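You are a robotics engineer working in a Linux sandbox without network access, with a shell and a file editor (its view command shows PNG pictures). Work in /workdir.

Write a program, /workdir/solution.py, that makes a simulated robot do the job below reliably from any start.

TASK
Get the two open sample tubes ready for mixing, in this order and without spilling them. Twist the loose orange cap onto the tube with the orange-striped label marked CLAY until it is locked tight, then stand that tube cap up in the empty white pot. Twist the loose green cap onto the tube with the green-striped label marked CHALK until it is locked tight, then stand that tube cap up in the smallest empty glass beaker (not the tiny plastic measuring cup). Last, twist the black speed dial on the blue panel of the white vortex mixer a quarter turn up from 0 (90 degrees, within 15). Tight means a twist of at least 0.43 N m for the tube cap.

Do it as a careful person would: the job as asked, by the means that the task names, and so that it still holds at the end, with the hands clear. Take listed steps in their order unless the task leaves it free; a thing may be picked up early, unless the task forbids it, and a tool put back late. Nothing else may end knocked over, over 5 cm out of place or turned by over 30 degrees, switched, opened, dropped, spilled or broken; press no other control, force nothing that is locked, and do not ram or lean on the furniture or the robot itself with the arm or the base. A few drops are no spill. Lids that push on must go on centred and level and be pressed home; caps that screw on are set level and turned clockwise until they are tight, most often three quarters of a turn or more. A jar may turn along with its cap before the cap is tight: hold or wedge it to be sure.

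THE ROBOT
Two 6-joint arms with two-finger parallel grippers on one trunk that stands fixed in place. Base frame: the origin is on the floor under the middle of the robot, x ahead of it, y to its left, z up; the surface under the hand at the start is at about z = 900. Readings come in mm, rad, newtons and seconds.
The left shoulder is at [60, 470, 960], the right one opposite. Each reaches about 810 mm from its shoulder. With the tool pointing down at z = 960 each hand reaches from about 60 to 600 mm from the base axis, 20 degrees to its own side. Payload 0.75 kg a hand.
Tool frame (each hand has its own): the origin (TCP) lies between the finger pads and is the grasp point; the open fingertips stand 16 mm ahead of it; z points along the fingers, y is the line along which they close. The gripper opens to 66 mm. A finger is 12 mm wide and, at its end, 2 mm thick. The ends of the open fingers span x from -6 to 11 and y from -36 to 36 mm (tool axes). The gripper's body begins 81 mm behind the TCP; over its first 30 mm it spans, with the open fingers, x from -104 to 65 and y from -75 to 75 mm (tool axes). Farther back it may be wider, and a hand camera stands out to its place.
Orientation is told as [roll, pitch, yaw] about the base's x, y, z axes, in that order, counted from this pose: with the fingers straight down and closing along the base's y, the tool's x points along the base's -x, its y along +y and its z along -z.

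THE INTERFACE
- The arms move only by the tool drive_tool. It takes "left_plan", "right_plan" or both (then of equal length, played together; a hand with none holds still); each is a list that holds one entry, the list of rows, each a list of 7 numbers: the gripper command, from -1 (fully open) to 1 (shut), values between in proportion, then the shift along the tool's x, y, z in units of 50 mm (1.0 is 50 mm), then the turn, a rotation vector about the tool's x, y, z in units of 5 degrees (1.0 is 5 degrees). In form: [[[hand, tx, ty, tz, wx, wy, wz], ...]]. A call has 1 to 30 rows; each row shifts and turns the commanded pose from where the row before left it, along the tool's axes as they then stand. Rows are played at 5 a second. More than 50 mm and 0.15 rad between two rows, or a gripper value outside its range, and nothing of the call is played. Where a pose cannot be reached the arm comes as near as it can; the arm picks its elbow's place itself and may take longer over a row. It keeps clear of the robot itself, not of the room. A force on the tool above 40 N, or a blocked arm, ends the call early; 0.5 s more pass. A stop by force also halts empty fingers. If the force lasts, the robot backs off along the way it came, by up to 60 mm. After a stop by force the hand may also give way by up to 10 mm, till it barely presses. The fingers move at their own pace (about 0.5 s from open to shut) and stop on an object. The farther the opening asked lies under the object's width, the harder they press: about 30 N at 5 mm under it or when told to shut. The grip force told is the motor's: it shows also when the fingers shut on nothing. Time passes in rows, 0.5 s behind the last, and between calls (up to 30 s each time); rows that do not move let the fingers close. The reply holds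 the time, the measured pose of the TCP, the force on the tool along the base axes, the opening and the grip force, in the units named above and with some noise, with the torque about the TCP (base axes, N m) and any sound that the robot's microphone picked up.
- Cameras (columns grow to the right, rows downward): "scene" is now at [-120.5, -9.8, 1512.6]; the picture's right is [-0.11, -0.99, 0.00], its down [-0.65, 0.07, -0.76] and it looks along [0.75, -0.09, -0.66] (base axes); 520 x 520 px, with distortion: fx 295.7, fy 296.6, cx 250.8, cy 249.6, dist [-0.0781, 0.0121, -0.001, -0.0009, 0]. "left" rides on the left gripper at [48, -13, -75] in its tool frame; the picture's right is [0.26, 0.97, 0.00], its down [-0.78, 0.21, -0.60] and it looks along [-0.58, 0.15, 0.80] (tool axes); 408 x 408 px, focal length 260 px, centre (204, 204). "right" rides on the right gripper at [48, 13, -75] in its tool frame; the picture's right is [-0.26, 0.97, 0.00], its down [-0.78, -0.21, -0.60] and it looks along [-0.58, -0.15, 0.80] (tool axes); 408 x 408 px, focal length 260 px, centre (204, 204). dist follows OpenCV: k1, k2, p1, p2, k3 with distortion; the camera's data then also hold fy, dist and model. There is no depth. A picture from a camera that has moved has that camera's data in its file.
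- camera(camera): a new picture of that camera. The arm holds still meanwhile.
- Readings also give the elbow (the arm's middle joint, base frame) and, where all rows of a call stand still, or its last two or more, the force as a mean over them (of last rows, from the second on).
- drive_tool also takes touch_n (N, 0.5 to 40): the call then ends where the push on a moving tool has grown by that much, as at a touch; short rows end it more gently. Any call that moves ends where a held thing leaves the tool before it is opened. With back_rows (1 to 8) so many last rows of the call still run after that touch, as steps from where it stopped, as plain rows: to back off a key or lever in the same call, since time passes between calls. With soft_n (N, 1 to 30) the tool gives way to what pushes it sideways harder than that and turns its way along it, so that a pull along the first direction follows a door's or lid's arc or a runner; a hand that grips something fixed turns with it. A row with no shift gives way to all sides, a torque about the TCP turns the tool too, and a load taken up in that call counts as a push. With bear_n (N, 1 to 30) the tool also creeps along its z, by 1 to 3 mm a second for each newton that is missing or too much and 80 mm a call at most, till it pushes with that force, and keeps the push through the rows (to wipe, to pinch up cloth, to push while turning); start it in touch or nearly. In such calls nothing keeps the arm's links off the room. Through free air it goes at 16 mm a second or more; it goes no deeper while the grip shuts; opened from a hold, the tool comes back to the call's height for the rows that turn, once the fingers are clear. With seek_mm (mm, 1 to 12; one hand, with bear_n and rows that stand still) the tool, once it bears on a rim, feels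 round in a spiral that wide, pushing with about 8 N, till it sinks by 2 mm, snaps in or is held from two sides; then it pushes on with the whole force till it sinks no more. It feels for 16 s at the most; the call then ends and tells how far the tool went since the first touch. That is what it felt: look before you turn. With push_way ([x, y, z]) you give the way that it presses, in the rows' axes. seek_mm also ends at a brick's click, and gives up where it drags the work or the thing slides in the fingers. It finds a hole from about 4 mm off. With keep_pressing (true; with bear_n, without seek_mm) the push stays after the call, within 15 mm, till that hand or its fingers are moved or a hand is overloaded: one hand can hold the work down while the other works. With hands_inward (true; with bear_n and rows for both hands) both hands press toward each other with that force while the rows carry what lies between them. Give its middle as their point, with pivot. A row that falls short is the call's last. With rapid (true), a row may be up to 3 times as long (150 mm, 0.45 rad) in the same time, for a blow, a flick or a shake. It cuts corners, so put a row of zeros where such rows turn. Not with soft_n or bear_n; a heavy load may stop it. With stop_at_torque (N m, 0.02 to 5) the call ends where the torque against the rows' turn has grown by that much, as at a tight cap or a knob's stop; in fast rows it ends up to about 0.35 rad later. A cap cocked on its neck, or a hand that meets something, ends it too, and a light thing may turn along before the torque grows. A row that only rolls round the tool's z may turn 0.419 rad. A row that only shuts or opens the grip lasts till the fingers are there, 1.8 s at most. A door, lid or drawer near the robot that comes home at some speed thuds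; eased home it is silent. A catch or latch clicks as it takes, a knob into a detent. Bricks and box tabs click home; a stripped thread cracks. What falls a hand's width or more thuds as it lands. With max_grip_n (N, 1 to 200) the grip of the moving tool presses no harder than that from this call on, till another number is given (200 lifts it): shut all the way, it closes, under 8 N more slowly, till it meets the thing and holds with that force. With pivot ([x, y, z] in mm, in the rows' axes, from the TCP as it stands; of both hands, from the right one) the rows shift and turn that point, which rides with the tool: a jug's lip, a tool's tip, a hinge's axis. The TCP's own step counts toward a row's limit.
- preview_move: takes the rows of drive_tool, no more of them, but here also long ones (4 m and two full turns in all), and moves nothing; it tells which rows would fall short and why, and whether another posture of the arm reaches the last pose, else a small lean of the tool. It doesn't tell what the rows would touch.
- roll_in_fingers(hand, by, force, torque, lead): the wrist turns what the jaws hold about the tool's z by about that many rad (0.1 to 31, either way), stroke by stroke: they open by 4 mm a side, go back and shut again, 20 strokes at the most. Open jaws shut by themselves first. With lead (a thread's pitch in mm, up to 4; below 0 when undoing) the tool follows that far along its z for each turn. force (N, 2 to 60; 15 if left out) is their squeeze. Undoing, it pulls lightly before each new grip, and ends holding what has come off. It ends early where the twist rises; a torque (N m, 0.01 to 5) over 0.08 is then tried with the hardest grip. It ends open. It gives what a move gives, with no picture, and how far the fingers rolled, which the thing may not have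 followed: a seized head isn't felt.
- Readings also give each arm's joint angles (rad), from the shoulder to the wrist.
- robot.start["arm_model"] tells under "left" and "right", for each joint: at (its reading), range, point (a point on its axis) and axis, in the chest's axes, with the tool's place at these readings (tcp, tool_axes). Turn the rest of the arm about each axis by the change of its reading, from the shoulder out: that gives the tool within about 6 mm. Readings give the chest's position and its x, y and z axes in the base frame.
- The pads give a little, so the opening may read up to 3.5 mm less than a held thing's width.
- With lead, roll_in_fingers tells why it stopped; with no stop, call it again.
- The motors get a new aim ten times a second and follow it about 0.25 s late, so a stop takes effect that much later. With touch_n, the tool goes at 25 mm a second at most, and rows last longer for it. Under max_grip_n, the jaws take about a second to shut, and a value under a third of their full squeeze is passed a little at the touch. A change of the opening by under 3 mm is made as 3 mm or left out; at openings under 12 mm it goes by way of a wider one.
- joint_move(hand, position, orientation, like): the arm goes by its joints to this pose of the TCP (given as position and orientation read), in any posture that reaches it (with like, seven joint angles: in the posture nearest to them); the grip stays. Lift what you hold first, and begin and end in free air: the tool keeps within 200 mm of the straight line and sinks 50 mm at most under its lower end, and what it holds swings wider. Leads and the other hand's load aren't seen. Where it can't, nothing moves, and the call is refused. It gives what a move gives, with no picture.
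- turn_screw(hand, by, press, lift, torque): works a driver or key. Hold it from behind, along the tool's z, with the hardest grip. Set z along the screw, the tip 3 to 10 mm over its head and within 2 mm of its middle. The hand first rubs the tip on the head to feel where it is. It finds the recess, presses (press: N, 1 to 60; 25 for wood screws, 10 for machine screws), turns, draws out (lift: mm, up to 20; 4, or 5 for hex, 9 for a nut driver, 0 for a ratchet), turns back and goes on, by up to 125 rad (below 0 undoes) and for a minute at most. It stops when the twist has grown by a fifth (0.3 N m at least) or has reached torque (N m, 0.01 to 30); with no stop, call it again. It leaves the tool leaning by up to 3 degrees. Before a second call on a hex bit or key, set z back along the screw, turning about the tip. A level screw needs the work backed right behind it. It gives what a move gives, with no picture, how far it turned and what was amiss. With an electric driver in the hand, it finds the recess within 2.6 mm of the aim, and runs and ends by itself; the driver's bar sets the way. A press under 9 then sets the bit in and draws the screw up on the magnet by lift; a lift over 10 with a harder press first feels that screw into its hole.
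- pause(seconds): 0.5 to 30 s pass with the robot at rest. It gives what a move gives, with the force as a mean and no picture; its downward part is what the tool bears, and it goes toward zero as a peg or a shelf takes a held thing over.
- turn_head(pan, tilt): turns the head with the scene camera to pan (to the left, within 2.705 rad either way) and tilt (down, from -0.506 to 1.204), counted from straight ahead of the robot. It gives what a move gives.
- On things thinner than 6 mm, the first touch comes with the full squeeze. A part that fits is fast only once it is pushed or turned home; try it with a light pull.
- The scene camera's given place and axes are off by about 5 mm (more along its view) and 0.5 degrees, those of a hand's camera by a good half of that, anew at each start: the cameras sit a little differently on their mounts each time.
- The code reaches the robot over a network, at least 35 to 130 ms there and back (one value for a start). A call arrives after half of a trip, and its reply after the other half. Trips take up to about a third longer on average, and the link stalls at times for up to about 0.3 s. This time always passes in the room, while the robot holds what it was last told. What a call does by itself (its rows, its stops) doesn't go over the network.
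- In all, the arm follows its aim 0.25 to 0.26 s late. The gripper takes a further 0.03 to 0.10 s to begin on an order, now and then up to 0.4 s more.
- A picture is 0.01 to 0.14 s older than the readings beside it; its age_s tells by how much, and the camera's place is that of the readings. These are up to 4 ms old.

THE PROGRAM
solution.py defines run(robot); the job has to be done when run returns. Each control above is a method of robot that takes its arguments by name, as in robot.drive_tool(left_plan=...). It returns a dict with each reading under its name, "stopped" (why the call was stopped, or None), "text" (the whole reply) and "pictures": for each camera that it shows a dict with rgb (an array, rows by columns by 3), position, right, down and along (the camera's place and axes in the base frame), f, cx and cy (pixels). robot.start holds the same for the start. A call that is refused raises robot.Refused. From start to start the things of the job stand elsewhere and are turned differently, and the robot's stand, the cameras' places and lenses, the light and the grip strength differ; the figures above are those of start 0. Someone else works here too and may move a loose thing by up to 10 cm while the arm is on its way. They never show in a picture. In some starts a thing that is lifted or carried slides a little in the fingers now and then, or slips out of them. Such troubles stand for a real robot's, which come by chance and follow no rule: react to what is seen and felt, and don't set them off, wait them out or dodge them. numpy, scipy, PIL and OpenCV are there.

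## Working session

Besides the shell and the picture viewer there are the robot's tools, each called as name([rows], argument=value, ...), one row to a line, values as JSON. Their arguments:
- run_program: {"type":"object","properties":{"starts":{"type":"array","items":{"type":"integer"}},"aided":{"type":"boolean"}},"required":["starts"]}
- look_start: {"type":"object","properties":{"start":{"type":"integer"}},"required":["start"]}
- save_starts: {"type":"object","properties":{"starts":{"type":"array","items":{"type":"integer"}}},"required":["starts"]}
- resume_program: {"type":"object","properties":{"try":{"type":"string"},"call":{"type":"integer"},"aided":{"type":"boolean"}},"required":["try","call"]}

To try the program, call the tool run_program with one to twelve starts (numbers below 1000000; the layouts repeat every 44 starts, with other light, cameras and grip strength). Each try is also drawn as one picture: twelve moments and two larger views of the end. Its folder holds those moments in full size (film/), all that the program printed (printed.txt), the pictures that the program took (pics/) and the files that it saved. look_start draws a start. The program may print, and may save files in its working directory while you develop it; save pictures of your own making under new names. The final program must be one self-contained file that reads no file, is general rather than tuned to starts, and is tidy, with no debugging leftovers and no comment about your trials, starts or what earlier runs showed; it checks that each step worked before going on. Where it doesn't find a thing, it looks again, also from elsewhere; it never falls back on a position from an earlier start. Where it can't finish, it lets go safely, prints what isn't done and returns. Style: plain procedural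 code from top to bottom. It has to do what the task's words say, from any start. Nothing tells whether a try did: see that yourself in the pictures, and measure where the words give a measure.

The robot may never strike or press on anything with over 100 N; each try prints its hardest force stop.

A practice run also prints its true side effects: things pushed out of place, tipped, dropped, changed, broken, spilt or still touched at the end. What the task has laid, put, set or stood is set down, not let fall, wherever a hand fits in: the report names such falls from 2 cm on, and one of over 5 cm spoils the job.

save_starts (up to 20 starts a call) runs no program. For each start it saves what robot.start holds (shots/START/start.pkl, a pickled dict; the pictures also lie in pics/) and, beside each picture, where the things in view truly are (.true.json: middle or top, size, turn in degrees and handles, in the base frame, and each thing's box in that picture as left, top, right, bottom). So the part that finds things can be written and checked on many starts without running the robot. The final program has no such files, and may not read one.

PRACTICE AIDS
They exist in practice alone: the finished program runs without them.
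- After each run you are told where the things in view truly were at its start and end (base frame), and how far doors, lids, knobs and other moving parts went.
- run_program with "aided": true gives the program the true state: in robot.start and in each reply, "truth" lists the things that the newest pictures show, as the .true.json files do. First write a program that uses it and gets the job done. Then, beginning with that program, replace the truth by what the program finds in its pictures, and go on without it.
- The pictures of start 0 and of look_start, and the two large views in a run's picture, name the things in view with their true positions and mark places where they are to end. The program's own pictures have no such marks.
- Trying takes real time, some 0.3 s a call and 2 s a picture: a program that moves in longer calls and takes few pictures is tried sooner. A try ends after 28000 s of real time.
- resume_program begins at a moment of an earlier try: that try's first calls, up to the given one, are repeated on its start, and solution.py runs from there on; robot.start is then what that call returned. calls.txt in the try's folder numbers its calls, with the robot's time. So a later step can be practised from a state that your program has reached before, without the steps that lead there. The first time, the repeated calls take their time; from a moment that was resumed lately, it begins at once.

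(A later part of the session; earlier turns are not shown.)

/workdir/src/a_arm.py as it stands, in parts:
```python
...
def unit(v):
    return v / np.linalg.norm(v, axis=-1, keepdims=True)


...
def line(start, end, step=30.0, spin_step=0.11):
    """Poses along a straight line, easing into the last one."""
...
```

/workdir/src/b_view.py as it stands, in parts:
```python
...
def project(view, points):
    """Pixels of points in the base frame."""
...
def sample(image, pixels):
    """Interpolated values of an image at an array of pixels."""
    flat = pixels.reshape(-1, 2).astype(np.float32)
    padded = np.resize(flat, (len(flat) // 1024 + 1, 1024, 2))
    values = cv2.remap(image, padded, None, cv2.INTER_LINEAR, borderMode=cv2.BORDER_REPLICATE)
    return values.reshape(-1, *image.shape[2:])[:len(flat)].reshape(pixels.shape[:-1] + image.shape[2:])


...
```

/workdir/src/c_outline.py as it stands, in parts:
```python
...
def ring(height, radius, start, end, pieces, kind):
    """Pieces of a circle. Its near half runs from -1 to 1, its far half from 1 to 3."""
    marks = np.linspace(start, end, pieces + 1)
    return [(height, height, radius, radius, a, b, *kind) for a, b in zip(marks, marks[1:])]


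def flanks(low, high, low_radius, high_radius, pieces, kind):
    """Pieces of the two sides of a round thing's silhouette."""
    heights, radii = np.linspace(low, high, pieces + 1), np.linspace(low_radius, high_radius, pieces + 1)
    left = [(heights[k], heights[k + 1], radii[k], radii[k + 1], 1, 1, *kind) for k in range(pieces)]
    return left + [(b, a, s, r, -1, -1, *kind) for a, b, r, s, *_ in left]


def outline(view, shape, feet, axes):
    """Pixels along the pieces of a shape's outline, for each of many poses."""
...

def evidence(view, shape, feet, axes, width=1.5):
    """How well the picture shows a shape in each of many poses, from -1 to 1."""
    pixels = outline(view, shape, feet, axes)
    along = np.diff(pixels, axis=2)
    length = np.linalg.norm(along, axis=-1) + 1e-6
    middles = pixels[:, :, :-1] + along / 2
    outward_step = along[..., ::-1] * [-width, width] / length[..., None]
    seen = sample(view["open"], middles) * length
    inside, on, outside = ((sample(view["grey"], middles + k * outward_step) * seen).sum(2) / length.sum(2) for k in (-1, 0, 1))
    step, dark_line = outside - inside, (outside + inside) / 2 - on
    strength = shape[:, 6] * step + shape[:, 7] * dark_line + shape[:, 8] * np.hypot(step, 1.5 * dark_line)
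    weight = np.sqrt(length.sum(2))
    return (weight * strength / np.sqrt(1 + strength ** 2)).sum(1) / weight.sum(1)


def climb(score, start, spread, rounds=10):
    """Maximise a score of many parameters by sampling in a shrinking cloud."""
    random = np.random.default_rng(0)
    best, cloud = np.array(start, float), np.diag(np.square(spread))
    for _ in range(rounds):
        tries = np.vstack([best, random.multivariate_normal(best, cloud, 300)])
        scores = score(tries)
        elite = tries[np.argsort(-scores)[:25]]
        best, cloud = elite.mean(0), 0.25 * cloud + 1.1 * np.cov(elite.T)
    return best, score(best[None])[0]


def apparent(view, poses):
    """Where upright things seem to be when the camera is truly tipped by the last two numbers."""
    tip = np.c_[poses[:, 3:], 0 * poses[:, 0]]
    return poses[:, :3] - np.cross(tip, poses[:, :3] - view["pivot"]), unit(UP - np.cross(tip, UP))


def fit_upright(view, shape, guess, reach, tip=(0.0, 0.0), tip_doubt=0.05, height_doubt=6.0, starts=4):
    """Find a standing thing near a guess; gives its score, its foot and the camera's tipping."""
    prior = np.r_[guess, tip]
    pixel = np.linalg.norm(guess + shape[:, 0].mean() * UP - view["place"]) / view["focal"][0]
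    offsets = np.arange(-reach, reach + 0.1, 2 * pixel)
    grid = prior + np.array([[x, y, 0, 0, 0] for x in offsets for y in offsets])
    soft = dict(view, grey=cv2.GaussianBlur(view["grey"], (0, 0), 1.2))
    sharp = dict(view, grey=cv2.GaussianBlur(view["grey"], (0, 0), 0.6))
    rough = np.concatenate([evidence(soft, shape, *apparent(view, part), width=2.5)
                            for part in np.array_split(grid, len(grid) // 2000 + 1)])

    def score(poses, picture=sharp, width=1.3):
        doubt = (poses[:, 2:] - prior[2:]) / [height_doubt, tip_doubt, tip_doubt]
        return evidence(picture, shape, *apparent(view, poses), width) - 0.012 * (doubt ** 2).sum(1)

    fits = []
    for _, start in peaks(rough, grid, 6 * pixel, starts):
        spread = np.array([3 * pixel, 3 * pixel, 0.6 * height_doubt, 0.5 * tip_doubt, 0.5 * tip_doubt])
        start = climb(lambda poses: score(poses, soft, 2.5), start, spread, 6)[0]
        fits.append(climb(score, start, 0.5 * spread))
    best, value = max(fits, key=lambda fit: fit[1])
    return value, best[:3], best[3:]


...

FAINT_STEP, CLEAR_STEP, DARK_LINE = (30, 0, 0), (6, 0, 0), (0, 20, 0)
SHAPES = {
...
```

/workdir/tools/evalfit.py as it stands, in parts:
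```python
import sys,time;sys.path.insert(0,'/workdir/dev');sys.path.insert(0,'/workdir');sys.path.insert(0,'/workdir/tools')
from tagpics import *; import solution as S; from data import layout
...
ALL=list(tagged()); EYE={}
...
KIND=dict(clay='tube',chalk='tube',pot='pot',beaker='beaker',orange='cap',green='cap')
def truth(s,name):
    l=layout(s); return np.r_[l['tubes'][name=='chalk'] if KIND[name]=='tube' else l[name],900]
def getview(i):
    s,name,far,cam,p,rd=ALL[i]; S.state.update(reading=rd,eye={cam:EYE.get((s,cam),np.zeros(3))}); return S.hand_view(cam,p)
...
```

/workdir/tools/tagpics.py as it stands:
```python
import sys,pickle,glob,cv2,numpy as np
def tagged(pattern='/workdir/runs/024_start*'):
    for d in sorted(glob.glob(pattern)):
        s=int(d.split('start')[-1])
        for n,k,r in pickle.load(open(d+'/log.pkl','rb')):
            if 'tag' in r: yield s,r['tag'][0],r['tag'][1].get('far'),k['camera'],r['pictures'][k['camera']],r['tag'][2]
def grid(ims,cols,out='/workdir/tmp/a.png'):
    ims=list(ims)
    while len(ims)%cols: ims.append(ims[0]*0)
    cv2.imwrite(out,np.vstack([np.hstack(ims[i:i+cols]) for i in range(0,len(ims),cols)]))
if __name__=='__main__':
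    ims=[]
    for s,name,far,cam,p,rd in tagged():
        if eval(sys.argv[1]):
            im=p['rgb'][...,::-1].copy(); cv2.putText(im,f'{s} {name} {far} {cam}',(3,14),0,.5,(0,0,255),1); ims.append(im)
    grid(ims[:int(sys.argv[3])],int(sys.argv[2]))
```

View /workdir/tmp/a.png

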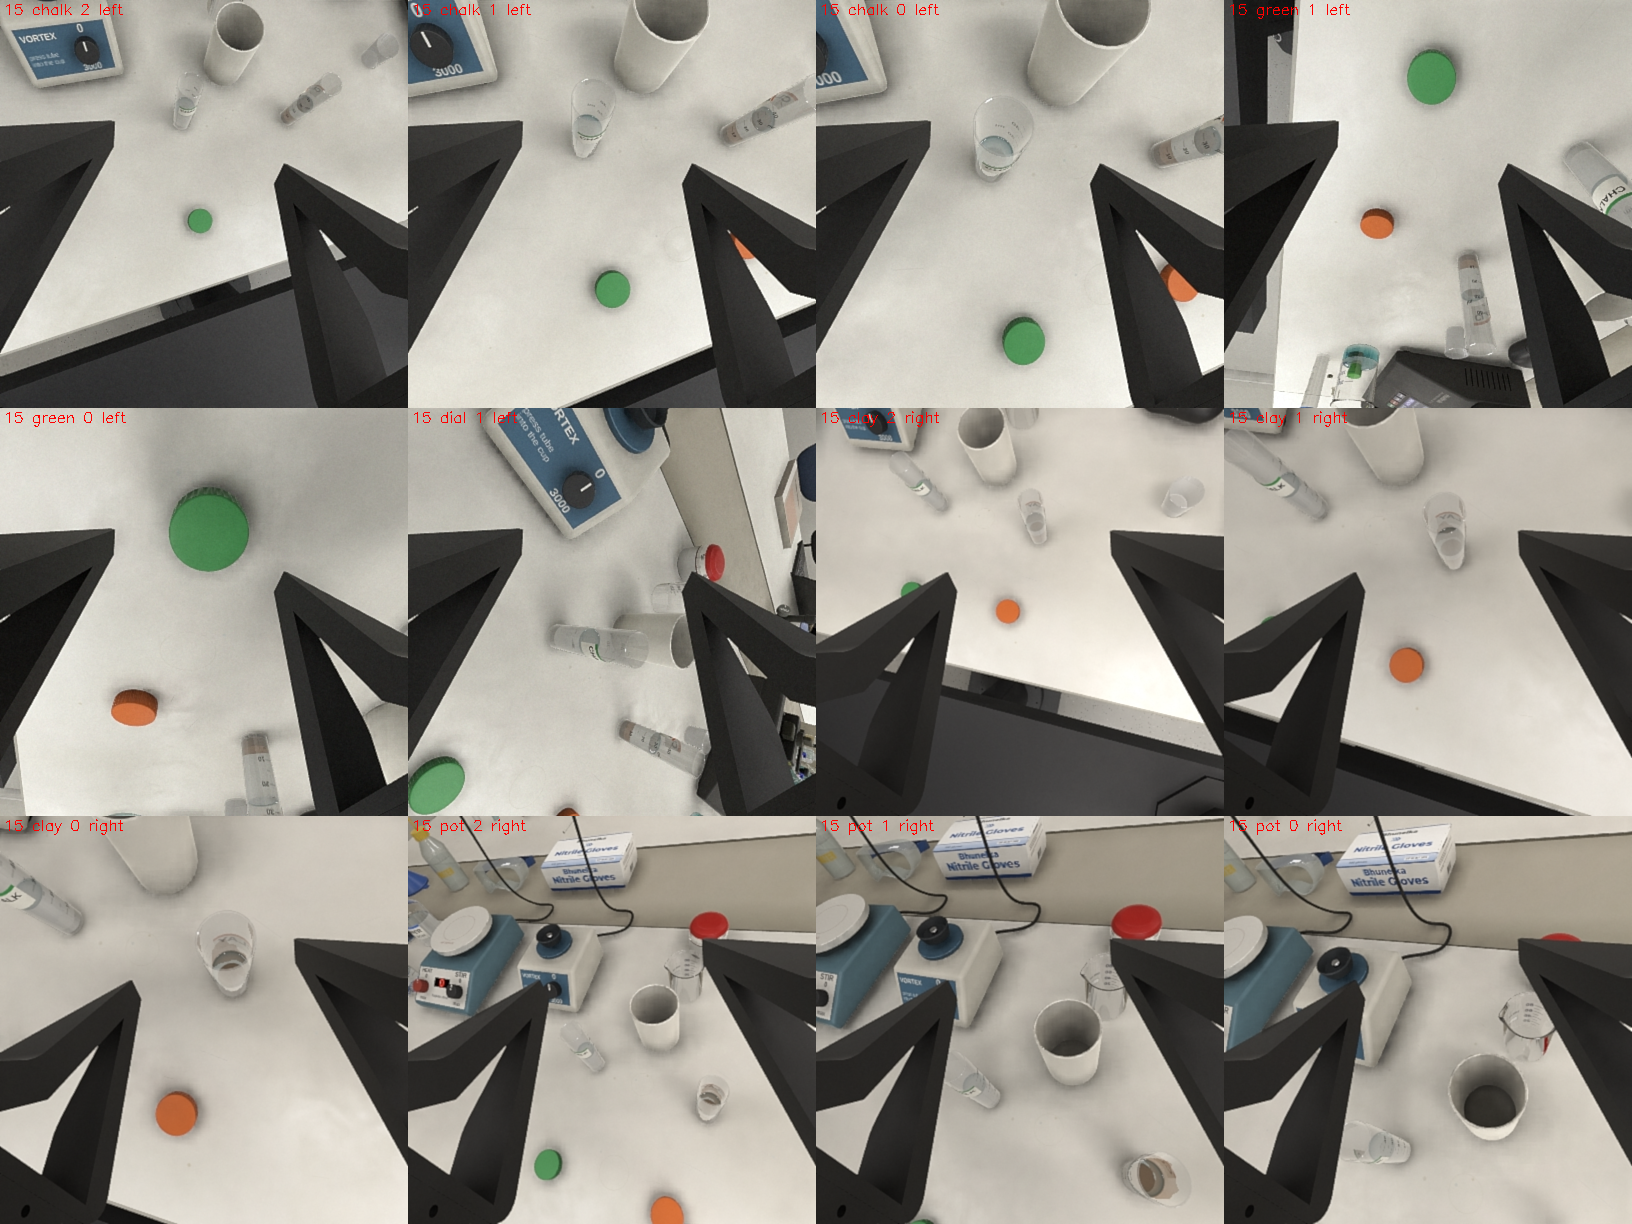

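```bash
cd /workdir; cat > tools/zoomtube.py <<'E'
import sys;sys.path.insert(0,'/workdir/tools')
from evalfit import *
ims=[]
for i,(s,name,far,cam,p,rd) in enumerate(ALL):
    if cam=='scene' or not eval(sys.argv[1]): continue
    v=getview(i)
    for t in eval(sys.argv[2]):
        T=truth(s,t); c=S.project(v,T+[0,0,55]); d=(T+[0,0,55]-v['place'])@v['axes'][:,2]
        if d<50 or c.min()<20 or c.max()>388: continue
        size=170*260/d; out=320;k=out/size
        M=np.array([[k,0,out/2-k*c[0]],[0,k,out/2-k*c[1]]]); im=cv2.warpAffine(v['colours'][...,::-1].copy(),M,(out,out),flags=cv2.INTER_CUBIC)
        m=np.median(im.reshape(-1,3),0); im=np.clip(170+(im-m)*450,0,255).astype(np.uint8)
        cv2.putText(im,f'{s} {t} {name} {far} {d:.0f}',(3,14),0,.45,(0,0,255),1); ims.append(im)
grid(ims[:20],5)
E
python tools/zoomtube.py "s in (2,22,30,35) and name in ('clay','chalk','pot') and far in (2,0)" "('clay','chalk')"
```

```text
(no output)
```

View /workdir/tmp/a.png

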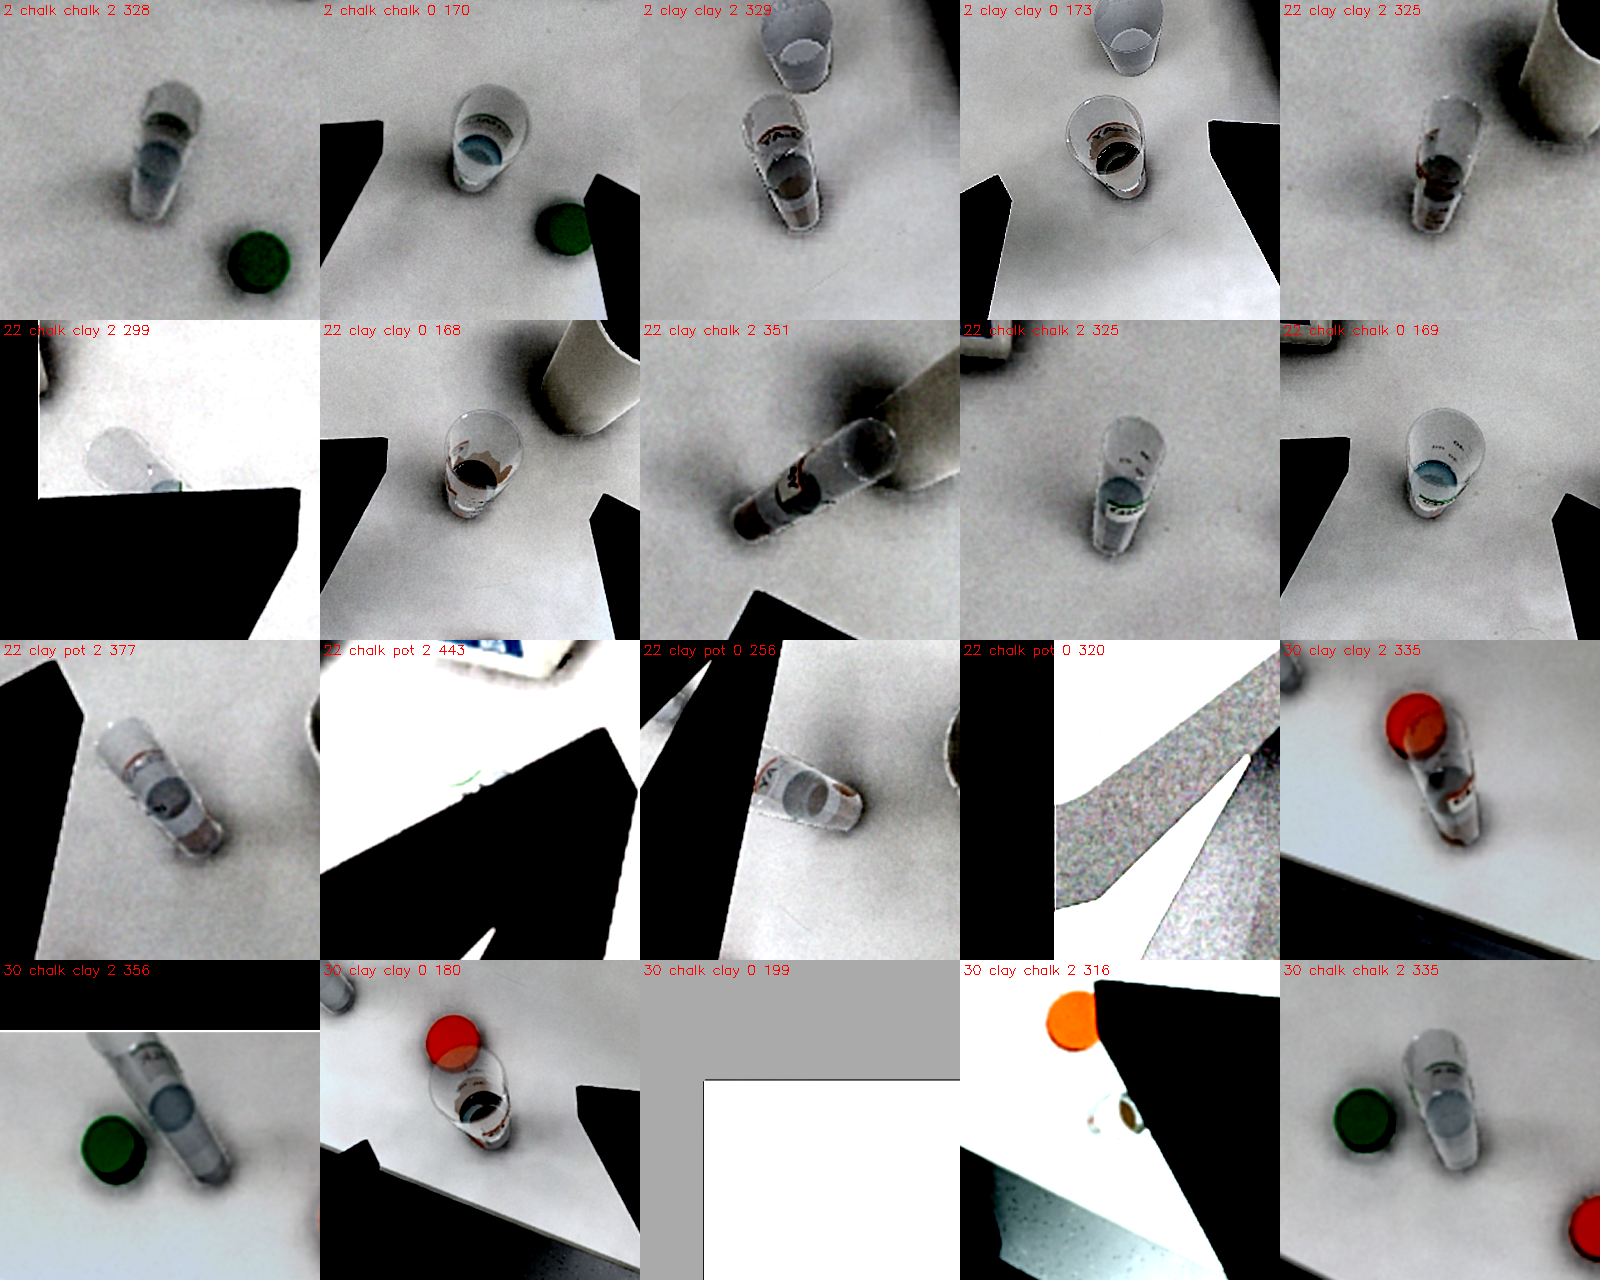

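```bash
cd /workdir; python - <<'E'
import re
s=open('src/c_outline.py').read()
a=s.index('def evidence'); b=s.index('def climb')
s=s[:a]+'''def relief(view, blur):
    """The picture's fine detail, scaled so that faint and strong edges count alike."""
    detail = cv2.GaussianBlur(view["grey"], (0, 0), blur) - cv2.GaussianBlur(view["grey"], (0, 0), 2.5 * blur + 0.5)
    detail *= view["open"]
    grain = np.median(abs(detail[view["open"] > 0]))
    return detail / np.sqrt(cv2.GaussianBlur(detail ** 2, (0, 0), 2 * blur + 1) + (3 * grain + 0.001) ** 2)


def evidence(view, detail, width, shape, feet, axes):
    """How well the picture shows a shape in each of many poses, up to 1."""
    pixels = outline(view, shape, feet, axes)
    along = np.diff(pixels, axis=2)
    length = np.linalg.norm(along, axis=-1) + 1e-6
    middles = pixels[:, :, :-1] + along / 2
    outward_step = along[..., ::-1] * [-width, width] / length[..., None]
    inside, on, outside = ((sample(detail, middles + k * outward_step) * length).sum(2) / length.sum(2) for k in (-1, 0, 1))
    step, dark_line = (outside - inside) / 2, (outside + inside) / 3 - on / 1.5
    strength = shape[:, 6] * step + shape[:, 7] * dark_line + shape[:, 8] * np.hypot(step, dark_line)
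    weight = np.sqrt(length.sum(2))
    return (weight * np.tanh(strength)).sum(1) / weight.sum(1)


'''+s[b:]
a=s.index('    soft = dict'); b=s.index('    fits = []')
s=s[:a]+'''    soft, sharp = (view, relief(view, 1.3), 2.2), (view, relief(view, 0.7), 1.2)
    rough = np.concatenate([evidence(*soft, shape, *apparent(view, part))
                            for part in np.array_split(grid, len(grid) // 2000 + 1)])

    def score(poses, picture=sharp):
        doubt = (poses[:, 2:] - prior[2:]) / [height_doubt, tip_doubt, tip_doubt]
        return evidence(*picture, shape, *apparent(view, poses)) - 0.012 * (doubt ** 2).sum(1)

'''+s[b:].replace("score(poses, soft, 2.5)","score(poses, soft)")
a=s.index('FAINT_STEP, CLEAR')
s=s[:a]+'''STEP, DARK_LINE, ANY_EDGE = (1.5, 0, 0), (0, 1.5, 0), (0, 0, 1.2)
SHAPES = {
    "tube": np.array(ring(110, 14.3, 1, 3, 6, STEP) + flanks(55, 110, 13.3, 14.3, 3, (1, 0, .5)) + flanks(2, 55, 12.3, 13.3, 3, ANY_EDGE)
                     + ring(0, 12, -1, 1, 3, ANY_EDGE) + ring(54, 12.3, -1, 3, 6, STEP)),
    "pot": np.array(ring(90, 28.5, -1, 3, 12, STEP) + ring(0, 28, -1, 1, 3, ANY_EDGE)
                    + flanks(5, 85, 28, 31, 2, ANY_EDGE)),
    "beaker": np.array(ring(70, 26.5, -1, 3, 12, DARK_LINE) + flanks(5, 65, 24.5, 24.5, 3, DARK_LINE)
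                       + ring(0, 24, -1, 1, 3, ANY_EDGE)),
    "cap": np.array(ring(12, 18, 1, 3, 8, STEP) + flanks(0, 12, 18, 18, 1, STEP)
                    + ring(0, 18, -1, 1, 8, STEP)),
}
'''
open('src/c_outline.py','w').write(s)
E
cat tools/mk.sh; tools/mk.sh; python tools/evalfit.py tube
```

```text
#!/bin/bash
# mk.sh exp.py : experiment build (library parts + experiment); mk.sh : plain build
cd /workdir
if [ -n "$1" ]; then (for f in src/[0-9a-y]_*.py; do cat $f; echo; done; echo "import sys; sys.path.insert(0,'/workdir/dev'); from harness import *"; cat $1) > solution.py
else (for f in src/[0-9a-z]_*.py; do cat $f; [ $f != src/z_run.py ] && echo && echo; done) > solution.py; fi
python3 -m py_compile solution.py && echo built
built
72 59.83447456359863 24

 10 chalk l | 0.65 -7 14 3 t -0.1 -0.6 | 0.64 -3 13 3 t 0.2 0.5 | 0.72 3 10 2 t -0.9 -1.1 
 10 clay r | 0.52 -1 -6 -1 t -0.5 -0.3 | 0.50 3 -3 -4 t -0.5 -1.3 | 0.40 -12 -1 -4 t 0.3 2.5 
 13 chalk l | 0.58 15 -4 -4 t -2.4 1.3 | 0.66 9 -5 -2 t -2.8 1.0 | 0.68 1 -3 8 t -2.4 2.9 
 13 clay r | 0.59 5 7 -2 t -0.5 -2.6 | 0.49 12 6 -13 t -0.7 -3.4 | 0.45 5 -1 -7 t -3.3 -2.7 
 15 chalk l | 0.47 6 15 -15 t 1.6 -0.6 | 0.55 -3 9 1 t 0.1 1.4 | 0.60 3 6 2 t -0.7 -0.8 
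 15 clay r | 0.68 1 -5 -3 t 0.5 -3.0 | 0.53 4 -11 -5 t -0.7 -2.8 | 0.49 -1 -11 3 t -0.6 -1.0 
 2 chalk l | 0.56 9 -2 -1 t -0.6 -1.9 | 0.51 9 -6 -7 t -1.4 -2.2 | 0.52 1 3 7 t 0.7 -0.1 
 2 clay r | 0.67 -7 2 1 t -1.3 0.1 | 0.57 -7 -1 5 t -1.9 1.0 | 0.63 -4 -2 5 t -1.9 0.4 
 22 clay l | 0.60 3 10 -3 t 2.1 -2.2 | 0.60 -8 11 7 t 2.7 1.6 | 0.52 1 7 5 t 2.0 -2.4 
 22 chalk l | 0.54 12 -2 -10 t 0.4 -3.1 | 0.61 3 2 -7 t 0.6 -1.3 | 0.66 -2 6 4 t 1.7 -0.5 
 23 clay l | 0.63 4 0 -2 t -0.3 -1.6 | 0.54 11 -1 -12 t -0.4 -2.3 | 0.56 1 6 4 t 1.0 -1.1 
 23 chalk l | 0.53 17 9 -1 t 2.2 -3.6 | 0.61 6 2 -7 t 0.4 -1.2 | 0.74 0 5 4 t 1.6 -0.0 
 29 clay r | 0.65 4 -1 -3 t -0.1 -2.6 | 0.58 4 -4 -8 t -0.5 -1.7 | 0.65 -3 -7 5 t -0.7 -0.4 
 29 chalk r | 0.62 1 -2 -2 t -0.1 -2.0 | 0.58 -7 -10 5 t -2.1 0.8 | 0.55 5 -5 -10 t -1.5 -2.0 
 30 clay r | 0.55 12 -4 -11 t -0.9 0.2 | 0.58 6 -2 -7 t -0.8 0.3 | 0.39 12 10 3 t 2.1 -0.9 
 30 chalk r | 0.66 -1 -5 5 t -0.2 1.1 | 0.59 8 3 -6 t 0.6 -0.7 | 0.48 7 3 -10 t 0.1 -1.2 
 35 clay r | 0.57 -5 -6 2 t 0.4 0.3 | 0.57 -5 -6 5 t 0.1 1.2 | 0.51 -1 -5 4 t 0.4 0.3 
 35 chalk r | 0.45 -10 -11 6 t -0.1 1.1 | 0.48 6 -5 -8 t -0.2 -0.7 | 0.56 0 -6 4 t 0.3 0.7 
 39 clay r | 0.57 10 -12 -12 t -1.3 -3.7 | 0.65 7 -13 -10 t -1.4 -3.9 | 0.63 -1 -11 1 t -0.4 -1.2 
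 39 chalk r | 0.48 9 -14 -13 t -1.4 -3.2 | 0.55 -1 -14 3 t -0.3 -1.2 | 0.66 2 -13 2 t -0.3 -1.6 
 43 chalk l | 0.61 4 5 -4 t -0.0 -1.8 | 0.61 -4 7 5 t 0.5 0.6 | 0.64 0 6 5 t -0.1 -0.1 
 43 clay r | 0.51 7 -2 -3 t -0.7 -2.7 | 0.59 2 2 -8 t 0.4 -1.2 | 0.54 2 -1 -4 t 0.2 -1.3 
 6 chalk l | 0.57 10 0 -2 t -1.5 -1.5 | 0.68 -1 7 5 t 0.6 1.2 | 0.50 6 0 -7 t -1.3 0.1 
 6 clay r | 0.61 -5 9 4 t 0.4 0.4 | 0.57 9 13 -9 t 2.0 -2.1 | 0.46 1 4 -3 t 0.5 -0.2 
```

View /workdir/tmp/a.png

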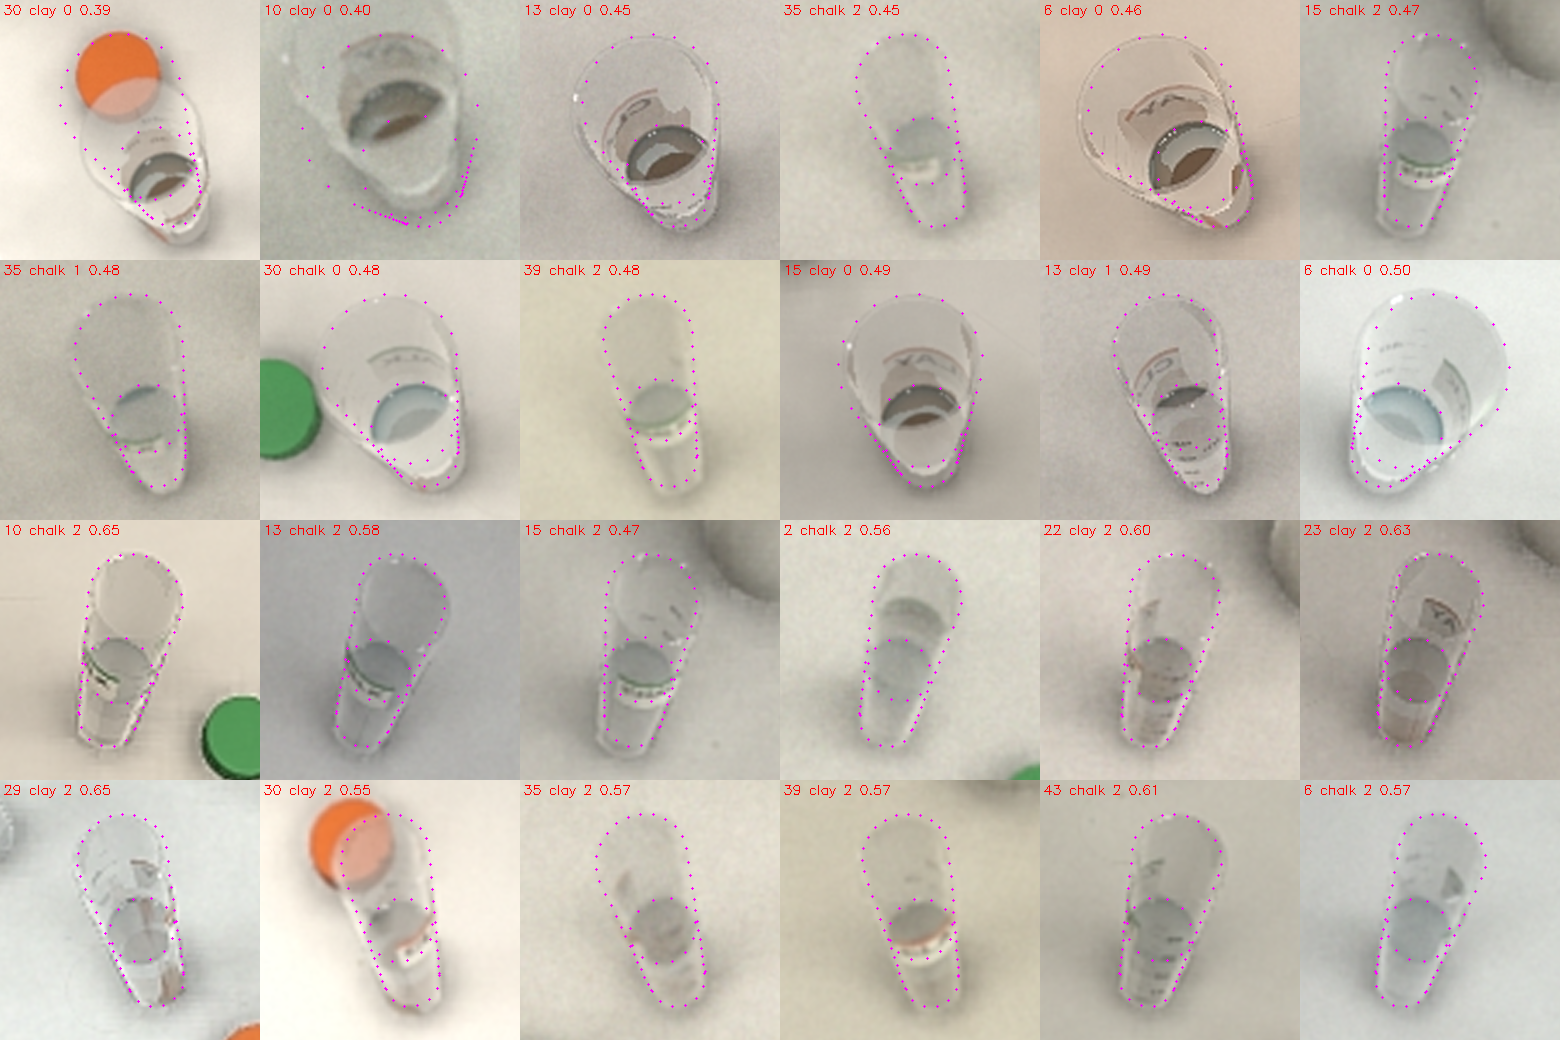

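```bash
cd /workdir; cat > tools/unwrap.py <<'E'
import sys;sys.path.insert(0,'/workdir/tools')
from evalfit import *
kind=sys.argv[1]; R=pickle.load(open(f'/workdir/tmp/fit_{kind}.pkl','rb')); W=dict(tube=24,pot=45,beaker=40,cap=26)[kind]; H=dict(tube=110,pot=90,beaker=71,cap=12)[kind]
ims=[]
for far in (2,1,0):
  for names in ({'tube':(['clay'],['chalk'])}.get(kind,(list(KIND),))):
    acc=[];acc2=[]
    for s,name,f,cam,val,err,t,foot,tip,i in R:
        if f!=far or name not in names or not eval(sys.argv[2]): continue
        v=getview(i); F,A=S.apparent(v,np.r_[foot,tip][None]); F,A=F[0],A[0]
        to=v['place']-F; to=S.unit(to-A*(to@A)); side=np.cross(A,to)
        ys=np.arange(-W,W+.01,W/96); zs=np.arange(H+(45 if kind!='cap' else 50),-45,-W/96*1.5)
        P=F+ys[None,:,None]*side+zs[:,None,None]*A
        px=S.project(v,P); acc.append(S.sample(S.relief(v,.7),px)); c=S.sample(v['colours'],px); acc2.append(c-np.median(c[:,:8].reshape(-1,3),0))
    if not acc: continue
    a=cv2.cvtColor(np.clip(128+np.mean(acc,0)*110,0,255).astype(np.uint8),8)
    for z in range(0,H+1,10): cv2.line(a,(0,int((zs[0]-z)/(zs[0]-zs[1]))),(6,int((zs[0]-z)/(zs[0]-zs[1]))),(0,0,255))
    for y in (-15,-10,10,15) if kind=='tube' else (-30,-25,-20,20,25,30): a[::8,int(round((y+W)/(W/96))) if abs(y)<W else 0]=(0,255,255)
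    cv2.putText(a,f'{far} {names[0]} {len(acc)}',(3,14),0,.45,(0,0,255),1); ims.append((a,np.clip(160+np.mean(acc2,0)[...,::-1]*(400 if kind=='tube' else 150),0,255).astype(np.uint8)))
grid([a for a,b in ims]+[b for a,b in ims],len(ims))
E
python tools/unwrap.py tube "val>.52 and err[2]>-3"
```

```text
(no output)
```

View /workdir/tmp/a.png

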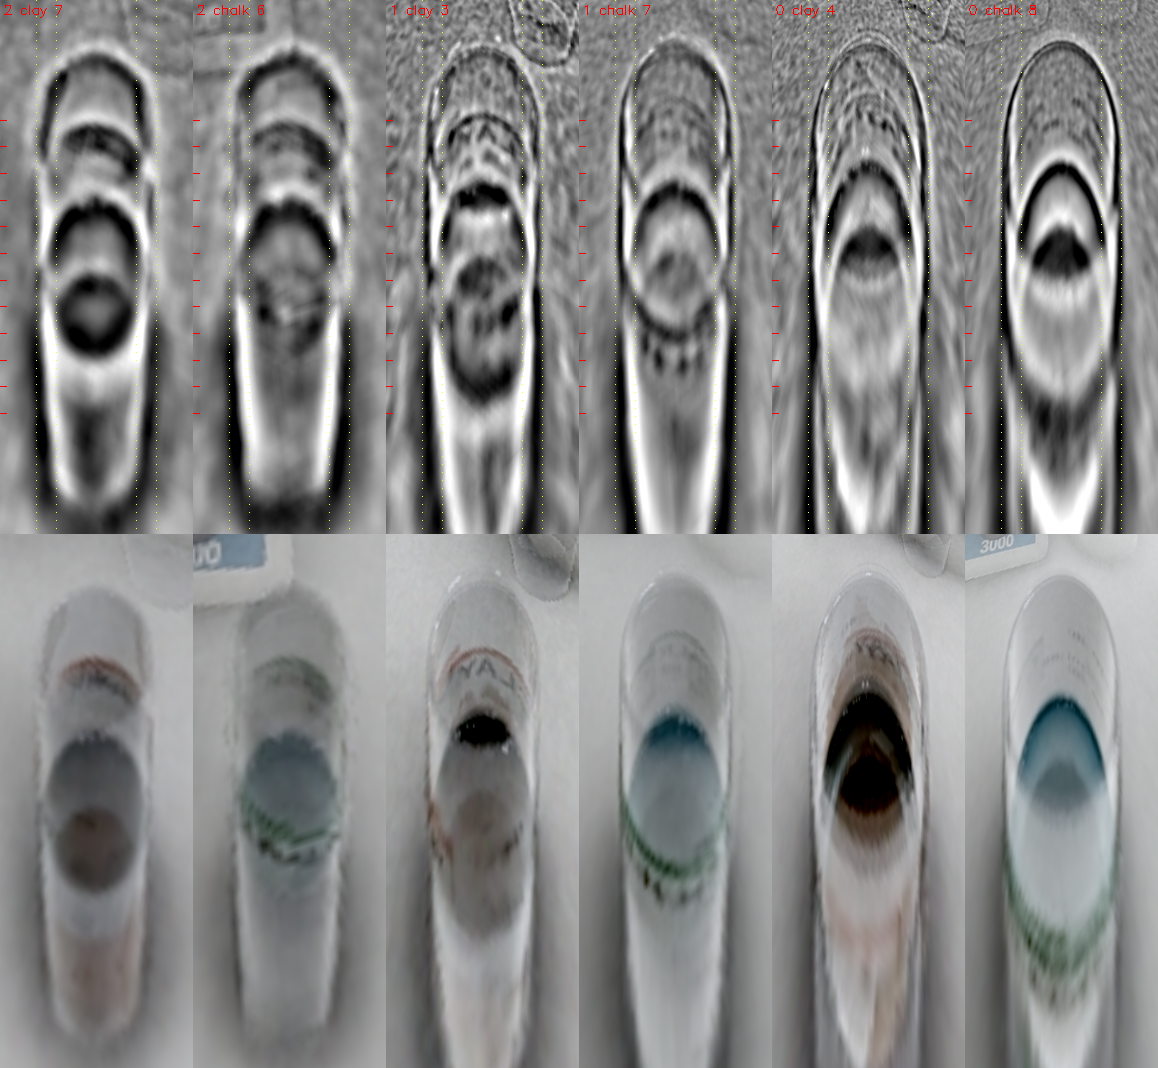

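```bash
cd /workdir; cat > tools/shapefit.py <<'E'
import sys;sys.path.insert(0,'/workdir/tools')
from evalfit import *
from scipy.optimize import minimize
ring,flanks=S.ring,S.flanks
D,B,L,E=(1.5,0,0),(-1.5,0,0),(0,1.5,0),(0,0,1.2)
def mk(kind,p):
    if kind=='tube': return np.array(ring(110,p[0],1,3,6,D)+flanks(70,110,p[1],p[0],2,D)+flanks(0,40,p[3],p[2],2,B)+ring(0,p[3],-1,1,3,B)+ring(p[4],p[5],1,3,4,D)+ring(p[4],p[5],-1,1,2,(.7,0,0)))
    if kind=='pot': return np.array(ring(90,p[0],-1,3,12,D)+ring(0,p[1],-1,1,3,E)+flanks(5,85,p[1],p[2],2,E))
    if kind=='beaker': return np.array(ring(p[3],p[0],-1,3,12,L)+flanks(5,62,p[1],p[1],3,L)+ring(0,p[2],-1,1,3,E))
    if kind=='cap': return np.array(ring(12,p[0],1,3,8,D)+flanks(0,12,p[1],p[0],1,D)+ring(0,p[1],-1,1,8,D))
P0=dict(tube=[14.3,13.8,13.3,12.3,54,11.8],pot=[28.5,28,31],beaker=[26.5,24.5,24,70],cap=[18,18])
kind=sys.argv[1]; p=np.array(P0[kind],float)
R=[r for r in pickle.load(open(f'/workdir/tmp/fit_{kind}.pkl','rb')) if r[4]>.42]; V=[getview(r[-1]) for r in R]; DET=[S.relief(v,.7) for v in V]
def refit(a):
    k,p=a; T=truth(*R[k][:2]); return S.fit_upright(V[k],mk(kind,p),at(R[k][7]),10,starts=2)
def at(f): return np.r_[f[:2],900]
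for it in range(3):
    F=Pool(2).map(refit,[(k,p) for k in range(len(R))])
    err=np.array([f[1]-truth(*r[:2]) for f,r in zip(F,R)]); print(it,p.round(2).tolist(),'score %.3f min %.2f'%(np.mean([f[0] for f in F]),min(f[0] for f in F)),'err',err.mean(0),err.std(0),'z by far',[round(float(np.mean([e[2] for e,r in zip(err,R) if r[2]==f] or [0])),1) for f in (2,1,0)],flush=True)
    poses=[S.apparent(v,np.r_[f[1],f[2]][None]) for v,f in zip(V,F)]
    p=minimize(lambda p:-np.mean([S.evidence(v,d,1.2,mk(kind,p),*q)[0] for v,d,q in zip(V,DET,poses)]),p,method='Powell',options=dict(xtol=.02,ftol=1e-3),bounds=[(x-1.5,x+1.5) for x in p]).x
pickle.dump([r[:4]+(f[0],f[1]-truth(*r[:2]),np.degrees(f[2]),f[1],f[2],r[-1]) for r,f in zip(R,F)],open(f'/workdir/tmp/fit_{kind}.pkl','wb'))
last=None
for r,f in zip(R,F):
    if r[:2]!=last: print('\n',r[0],r[1],r[3][0],end=' '); last=r[:2]
    print('| %.2f'%f[0],*np.round(f[1]-truth(*r[:2])).astype(int),'t',*np.degrees(f[2]).round(1),end=' ')
E
python tools/shapefit.py tube
```

```text
0 [14.3, 13.8, 13.3, 12.3, 54.0, 11.8] score 0.562 min 0.32 err [ 1.8 -0.2 -1.5] [6.5 7.4 5.5] z by far [-2.2, -3.4, 1.3]
1 [14.16, 14.21, 13.15, 12.36, 54.66, 11.99] score 0.592 min 0.37 err [ 2.5 -0.2 -0.7] [6.3 6.9 5.4] z by far [-1.6, -2.7, 2.5]
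2 [14.11, 14.41, 13.05, 12.38, 55.01, 12.01] score 0.603 min 0.40 err [2.5 0.2 0.1] [6.6 7.5 5.3] z by far [-0.8, -1.4, 2.8]

 10 chalk l | 0.64 -3 10 5 t -1.1 -1.6 | 0.67 -2 12 2 t -0.4 -0.2 | 0.74 3 10 1 t -1.0 -1.1 
 10 clay r | 0.52 2 -5 0 t -0.3 -1.2 | 0.54 5 -2 -6 t -0.3 -1.5 
 13 chalk l | 0.58 23 -6 -1 t -3.0 -0.7 | 0.61 9 -5 -2 t -2.7 0.9 | 0.68 1 -3 8 t -2.8 3.1 
 13 clay r | 0.54 3 8 -1 t -0.2 -2.1 | 0.49 7 6 -6 t -0.4 -2.8 | 0.44 1 4 -4 t -0.4 -1.6 
 15 chalk l | 0.47 14 8 -8 t -0.6 -2.7 | 0.62 -2 8 2 t -0.1 0.8 | 0.61 2 6 2 t -0.9 0.0 
 15 clay r | 0.71 -2 -6 0 t 0.2 -2.7 | 0.59 5 -10 -6 t -0.3 -3.0 | 0.60 -1 -11 3 t -0.5 -1.1 
 2 chalk l | 0.59 11 -5 -2 t -1.0 -2.3 | 0.57 -3 5 7 t 1.3 0.8 | 0.63 2 2 5 t 0.6 -0.7 
 2 clay r | 0.67 -3 1 3 t -1.5 -1.0 | 0.60 -8 -1 5 t -1.9 1.2 | 0.64 -3 -2 4 t -1.8 0.4 
 22 clay l | 0.55 7 8 -2 t 1.7 -3.3 | 0.61 -5 10 5 t 2.1 0.1 | 0.55 -1 8 6 t 1.7 -0.8 
 22 chalk l | 0.54 14 -5 -7 t -0.5 -3.9 | 0.62 6 1 -6 t 0.2 -2.6 | 0.75 -1 6 4 t 1.8 -0.6 
 23 clay l | 0.58 -7 5 -4 t 0.8 1.0 | 0.62 -3 8 4 t 1.7 0.7 | 0.64 2 6 3 t 1.1 -0.5 
 23 chalk l | 0.54 12 8 2 t 1.9 -3.1 | 0.61 6 1 -6 t 0.2 -1.7 | 0.75 0 5 5 t 1.4 0.1 
 29 clay r | 0.56 4 -2 -10 t -0.9 -2.0 | 0.58 5 -3 -9 t -0.4 -2.1 | 0.63 -2 -7 4 t -0.7 -0.5 
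 29 chalk r | 0.67 -14 -7 8 t -0.8 0.5 | 0.61 -5 -8 3 t -1.4 0.6 | 0.67 -1 -6 3 t -0.6 -0.6 
 30 clay r | 0.48 13 28 6 t 6.0 -0.3 | 0.54 7 -1 -8 t -0.8 0.3 
 30 chalk r | 0.71 -2 -5 6 t -0.2 1.1 | 0.66 8 3 -6 t 0.6 -0.7 | 0.49 5 2 -5 t 0.5 -0.5 
 35 clay r | 0.57 -9 -7 5 t 0.2 0.7 | 0.62 -5 -6 6 t 0.2 1.1 | 0.59 0 -5 3 t 0.5 0.2 
 35 chalk r | 0.49 13 -4 -7 t 0.4 -2.2 | 0.53 8 -4 -7 t 0.5 -1.7 | 0.65 0 -5 3 t 0.4 0.5 
 39 clay r | 0.57 15 -10 -8 t -0.8 -5.1 | 0.63 8 -12 -10 t -1.2 -3.9 | 0.67 -1 -11 1 t -0.4 -1.5 
 39 chalk r | 0.54 15 -9 -9 t -0.1 -4.7 | 0.66 0 -14 3 t -0.2 -1.3 | 0.70 3 -13 2 t -0.3 -1.8 
 43 chalk l | 0.58 -7 5 8 t -0.3 -0.5 | 0.62 -4 7 5 t 0.6 0.3 | 0.69 1 6 5 t 0.0 -0.4 
 43 clay r | 0.58 11 -2 -4 t -0.9 -3.6 | 0.60 3 3 -8 t 0.7 -1.2 | 0.70 0 -6 5 t -1.4 -1.1 
 6 chalk l | 0.58 11 0 -2 t -1.4 -1.6 | 0.71 -1 7 5 t 0.5 1.0 | 0.72 2 5 4 t 0.4 0.1 
 6 clay r | 0.55 -3 7 3 t -0.3 -0.2 | 0.59 0 6 0 t 0.1 -0.2 | 0.40 2 4 -3 t -0.0 -1.0 
```

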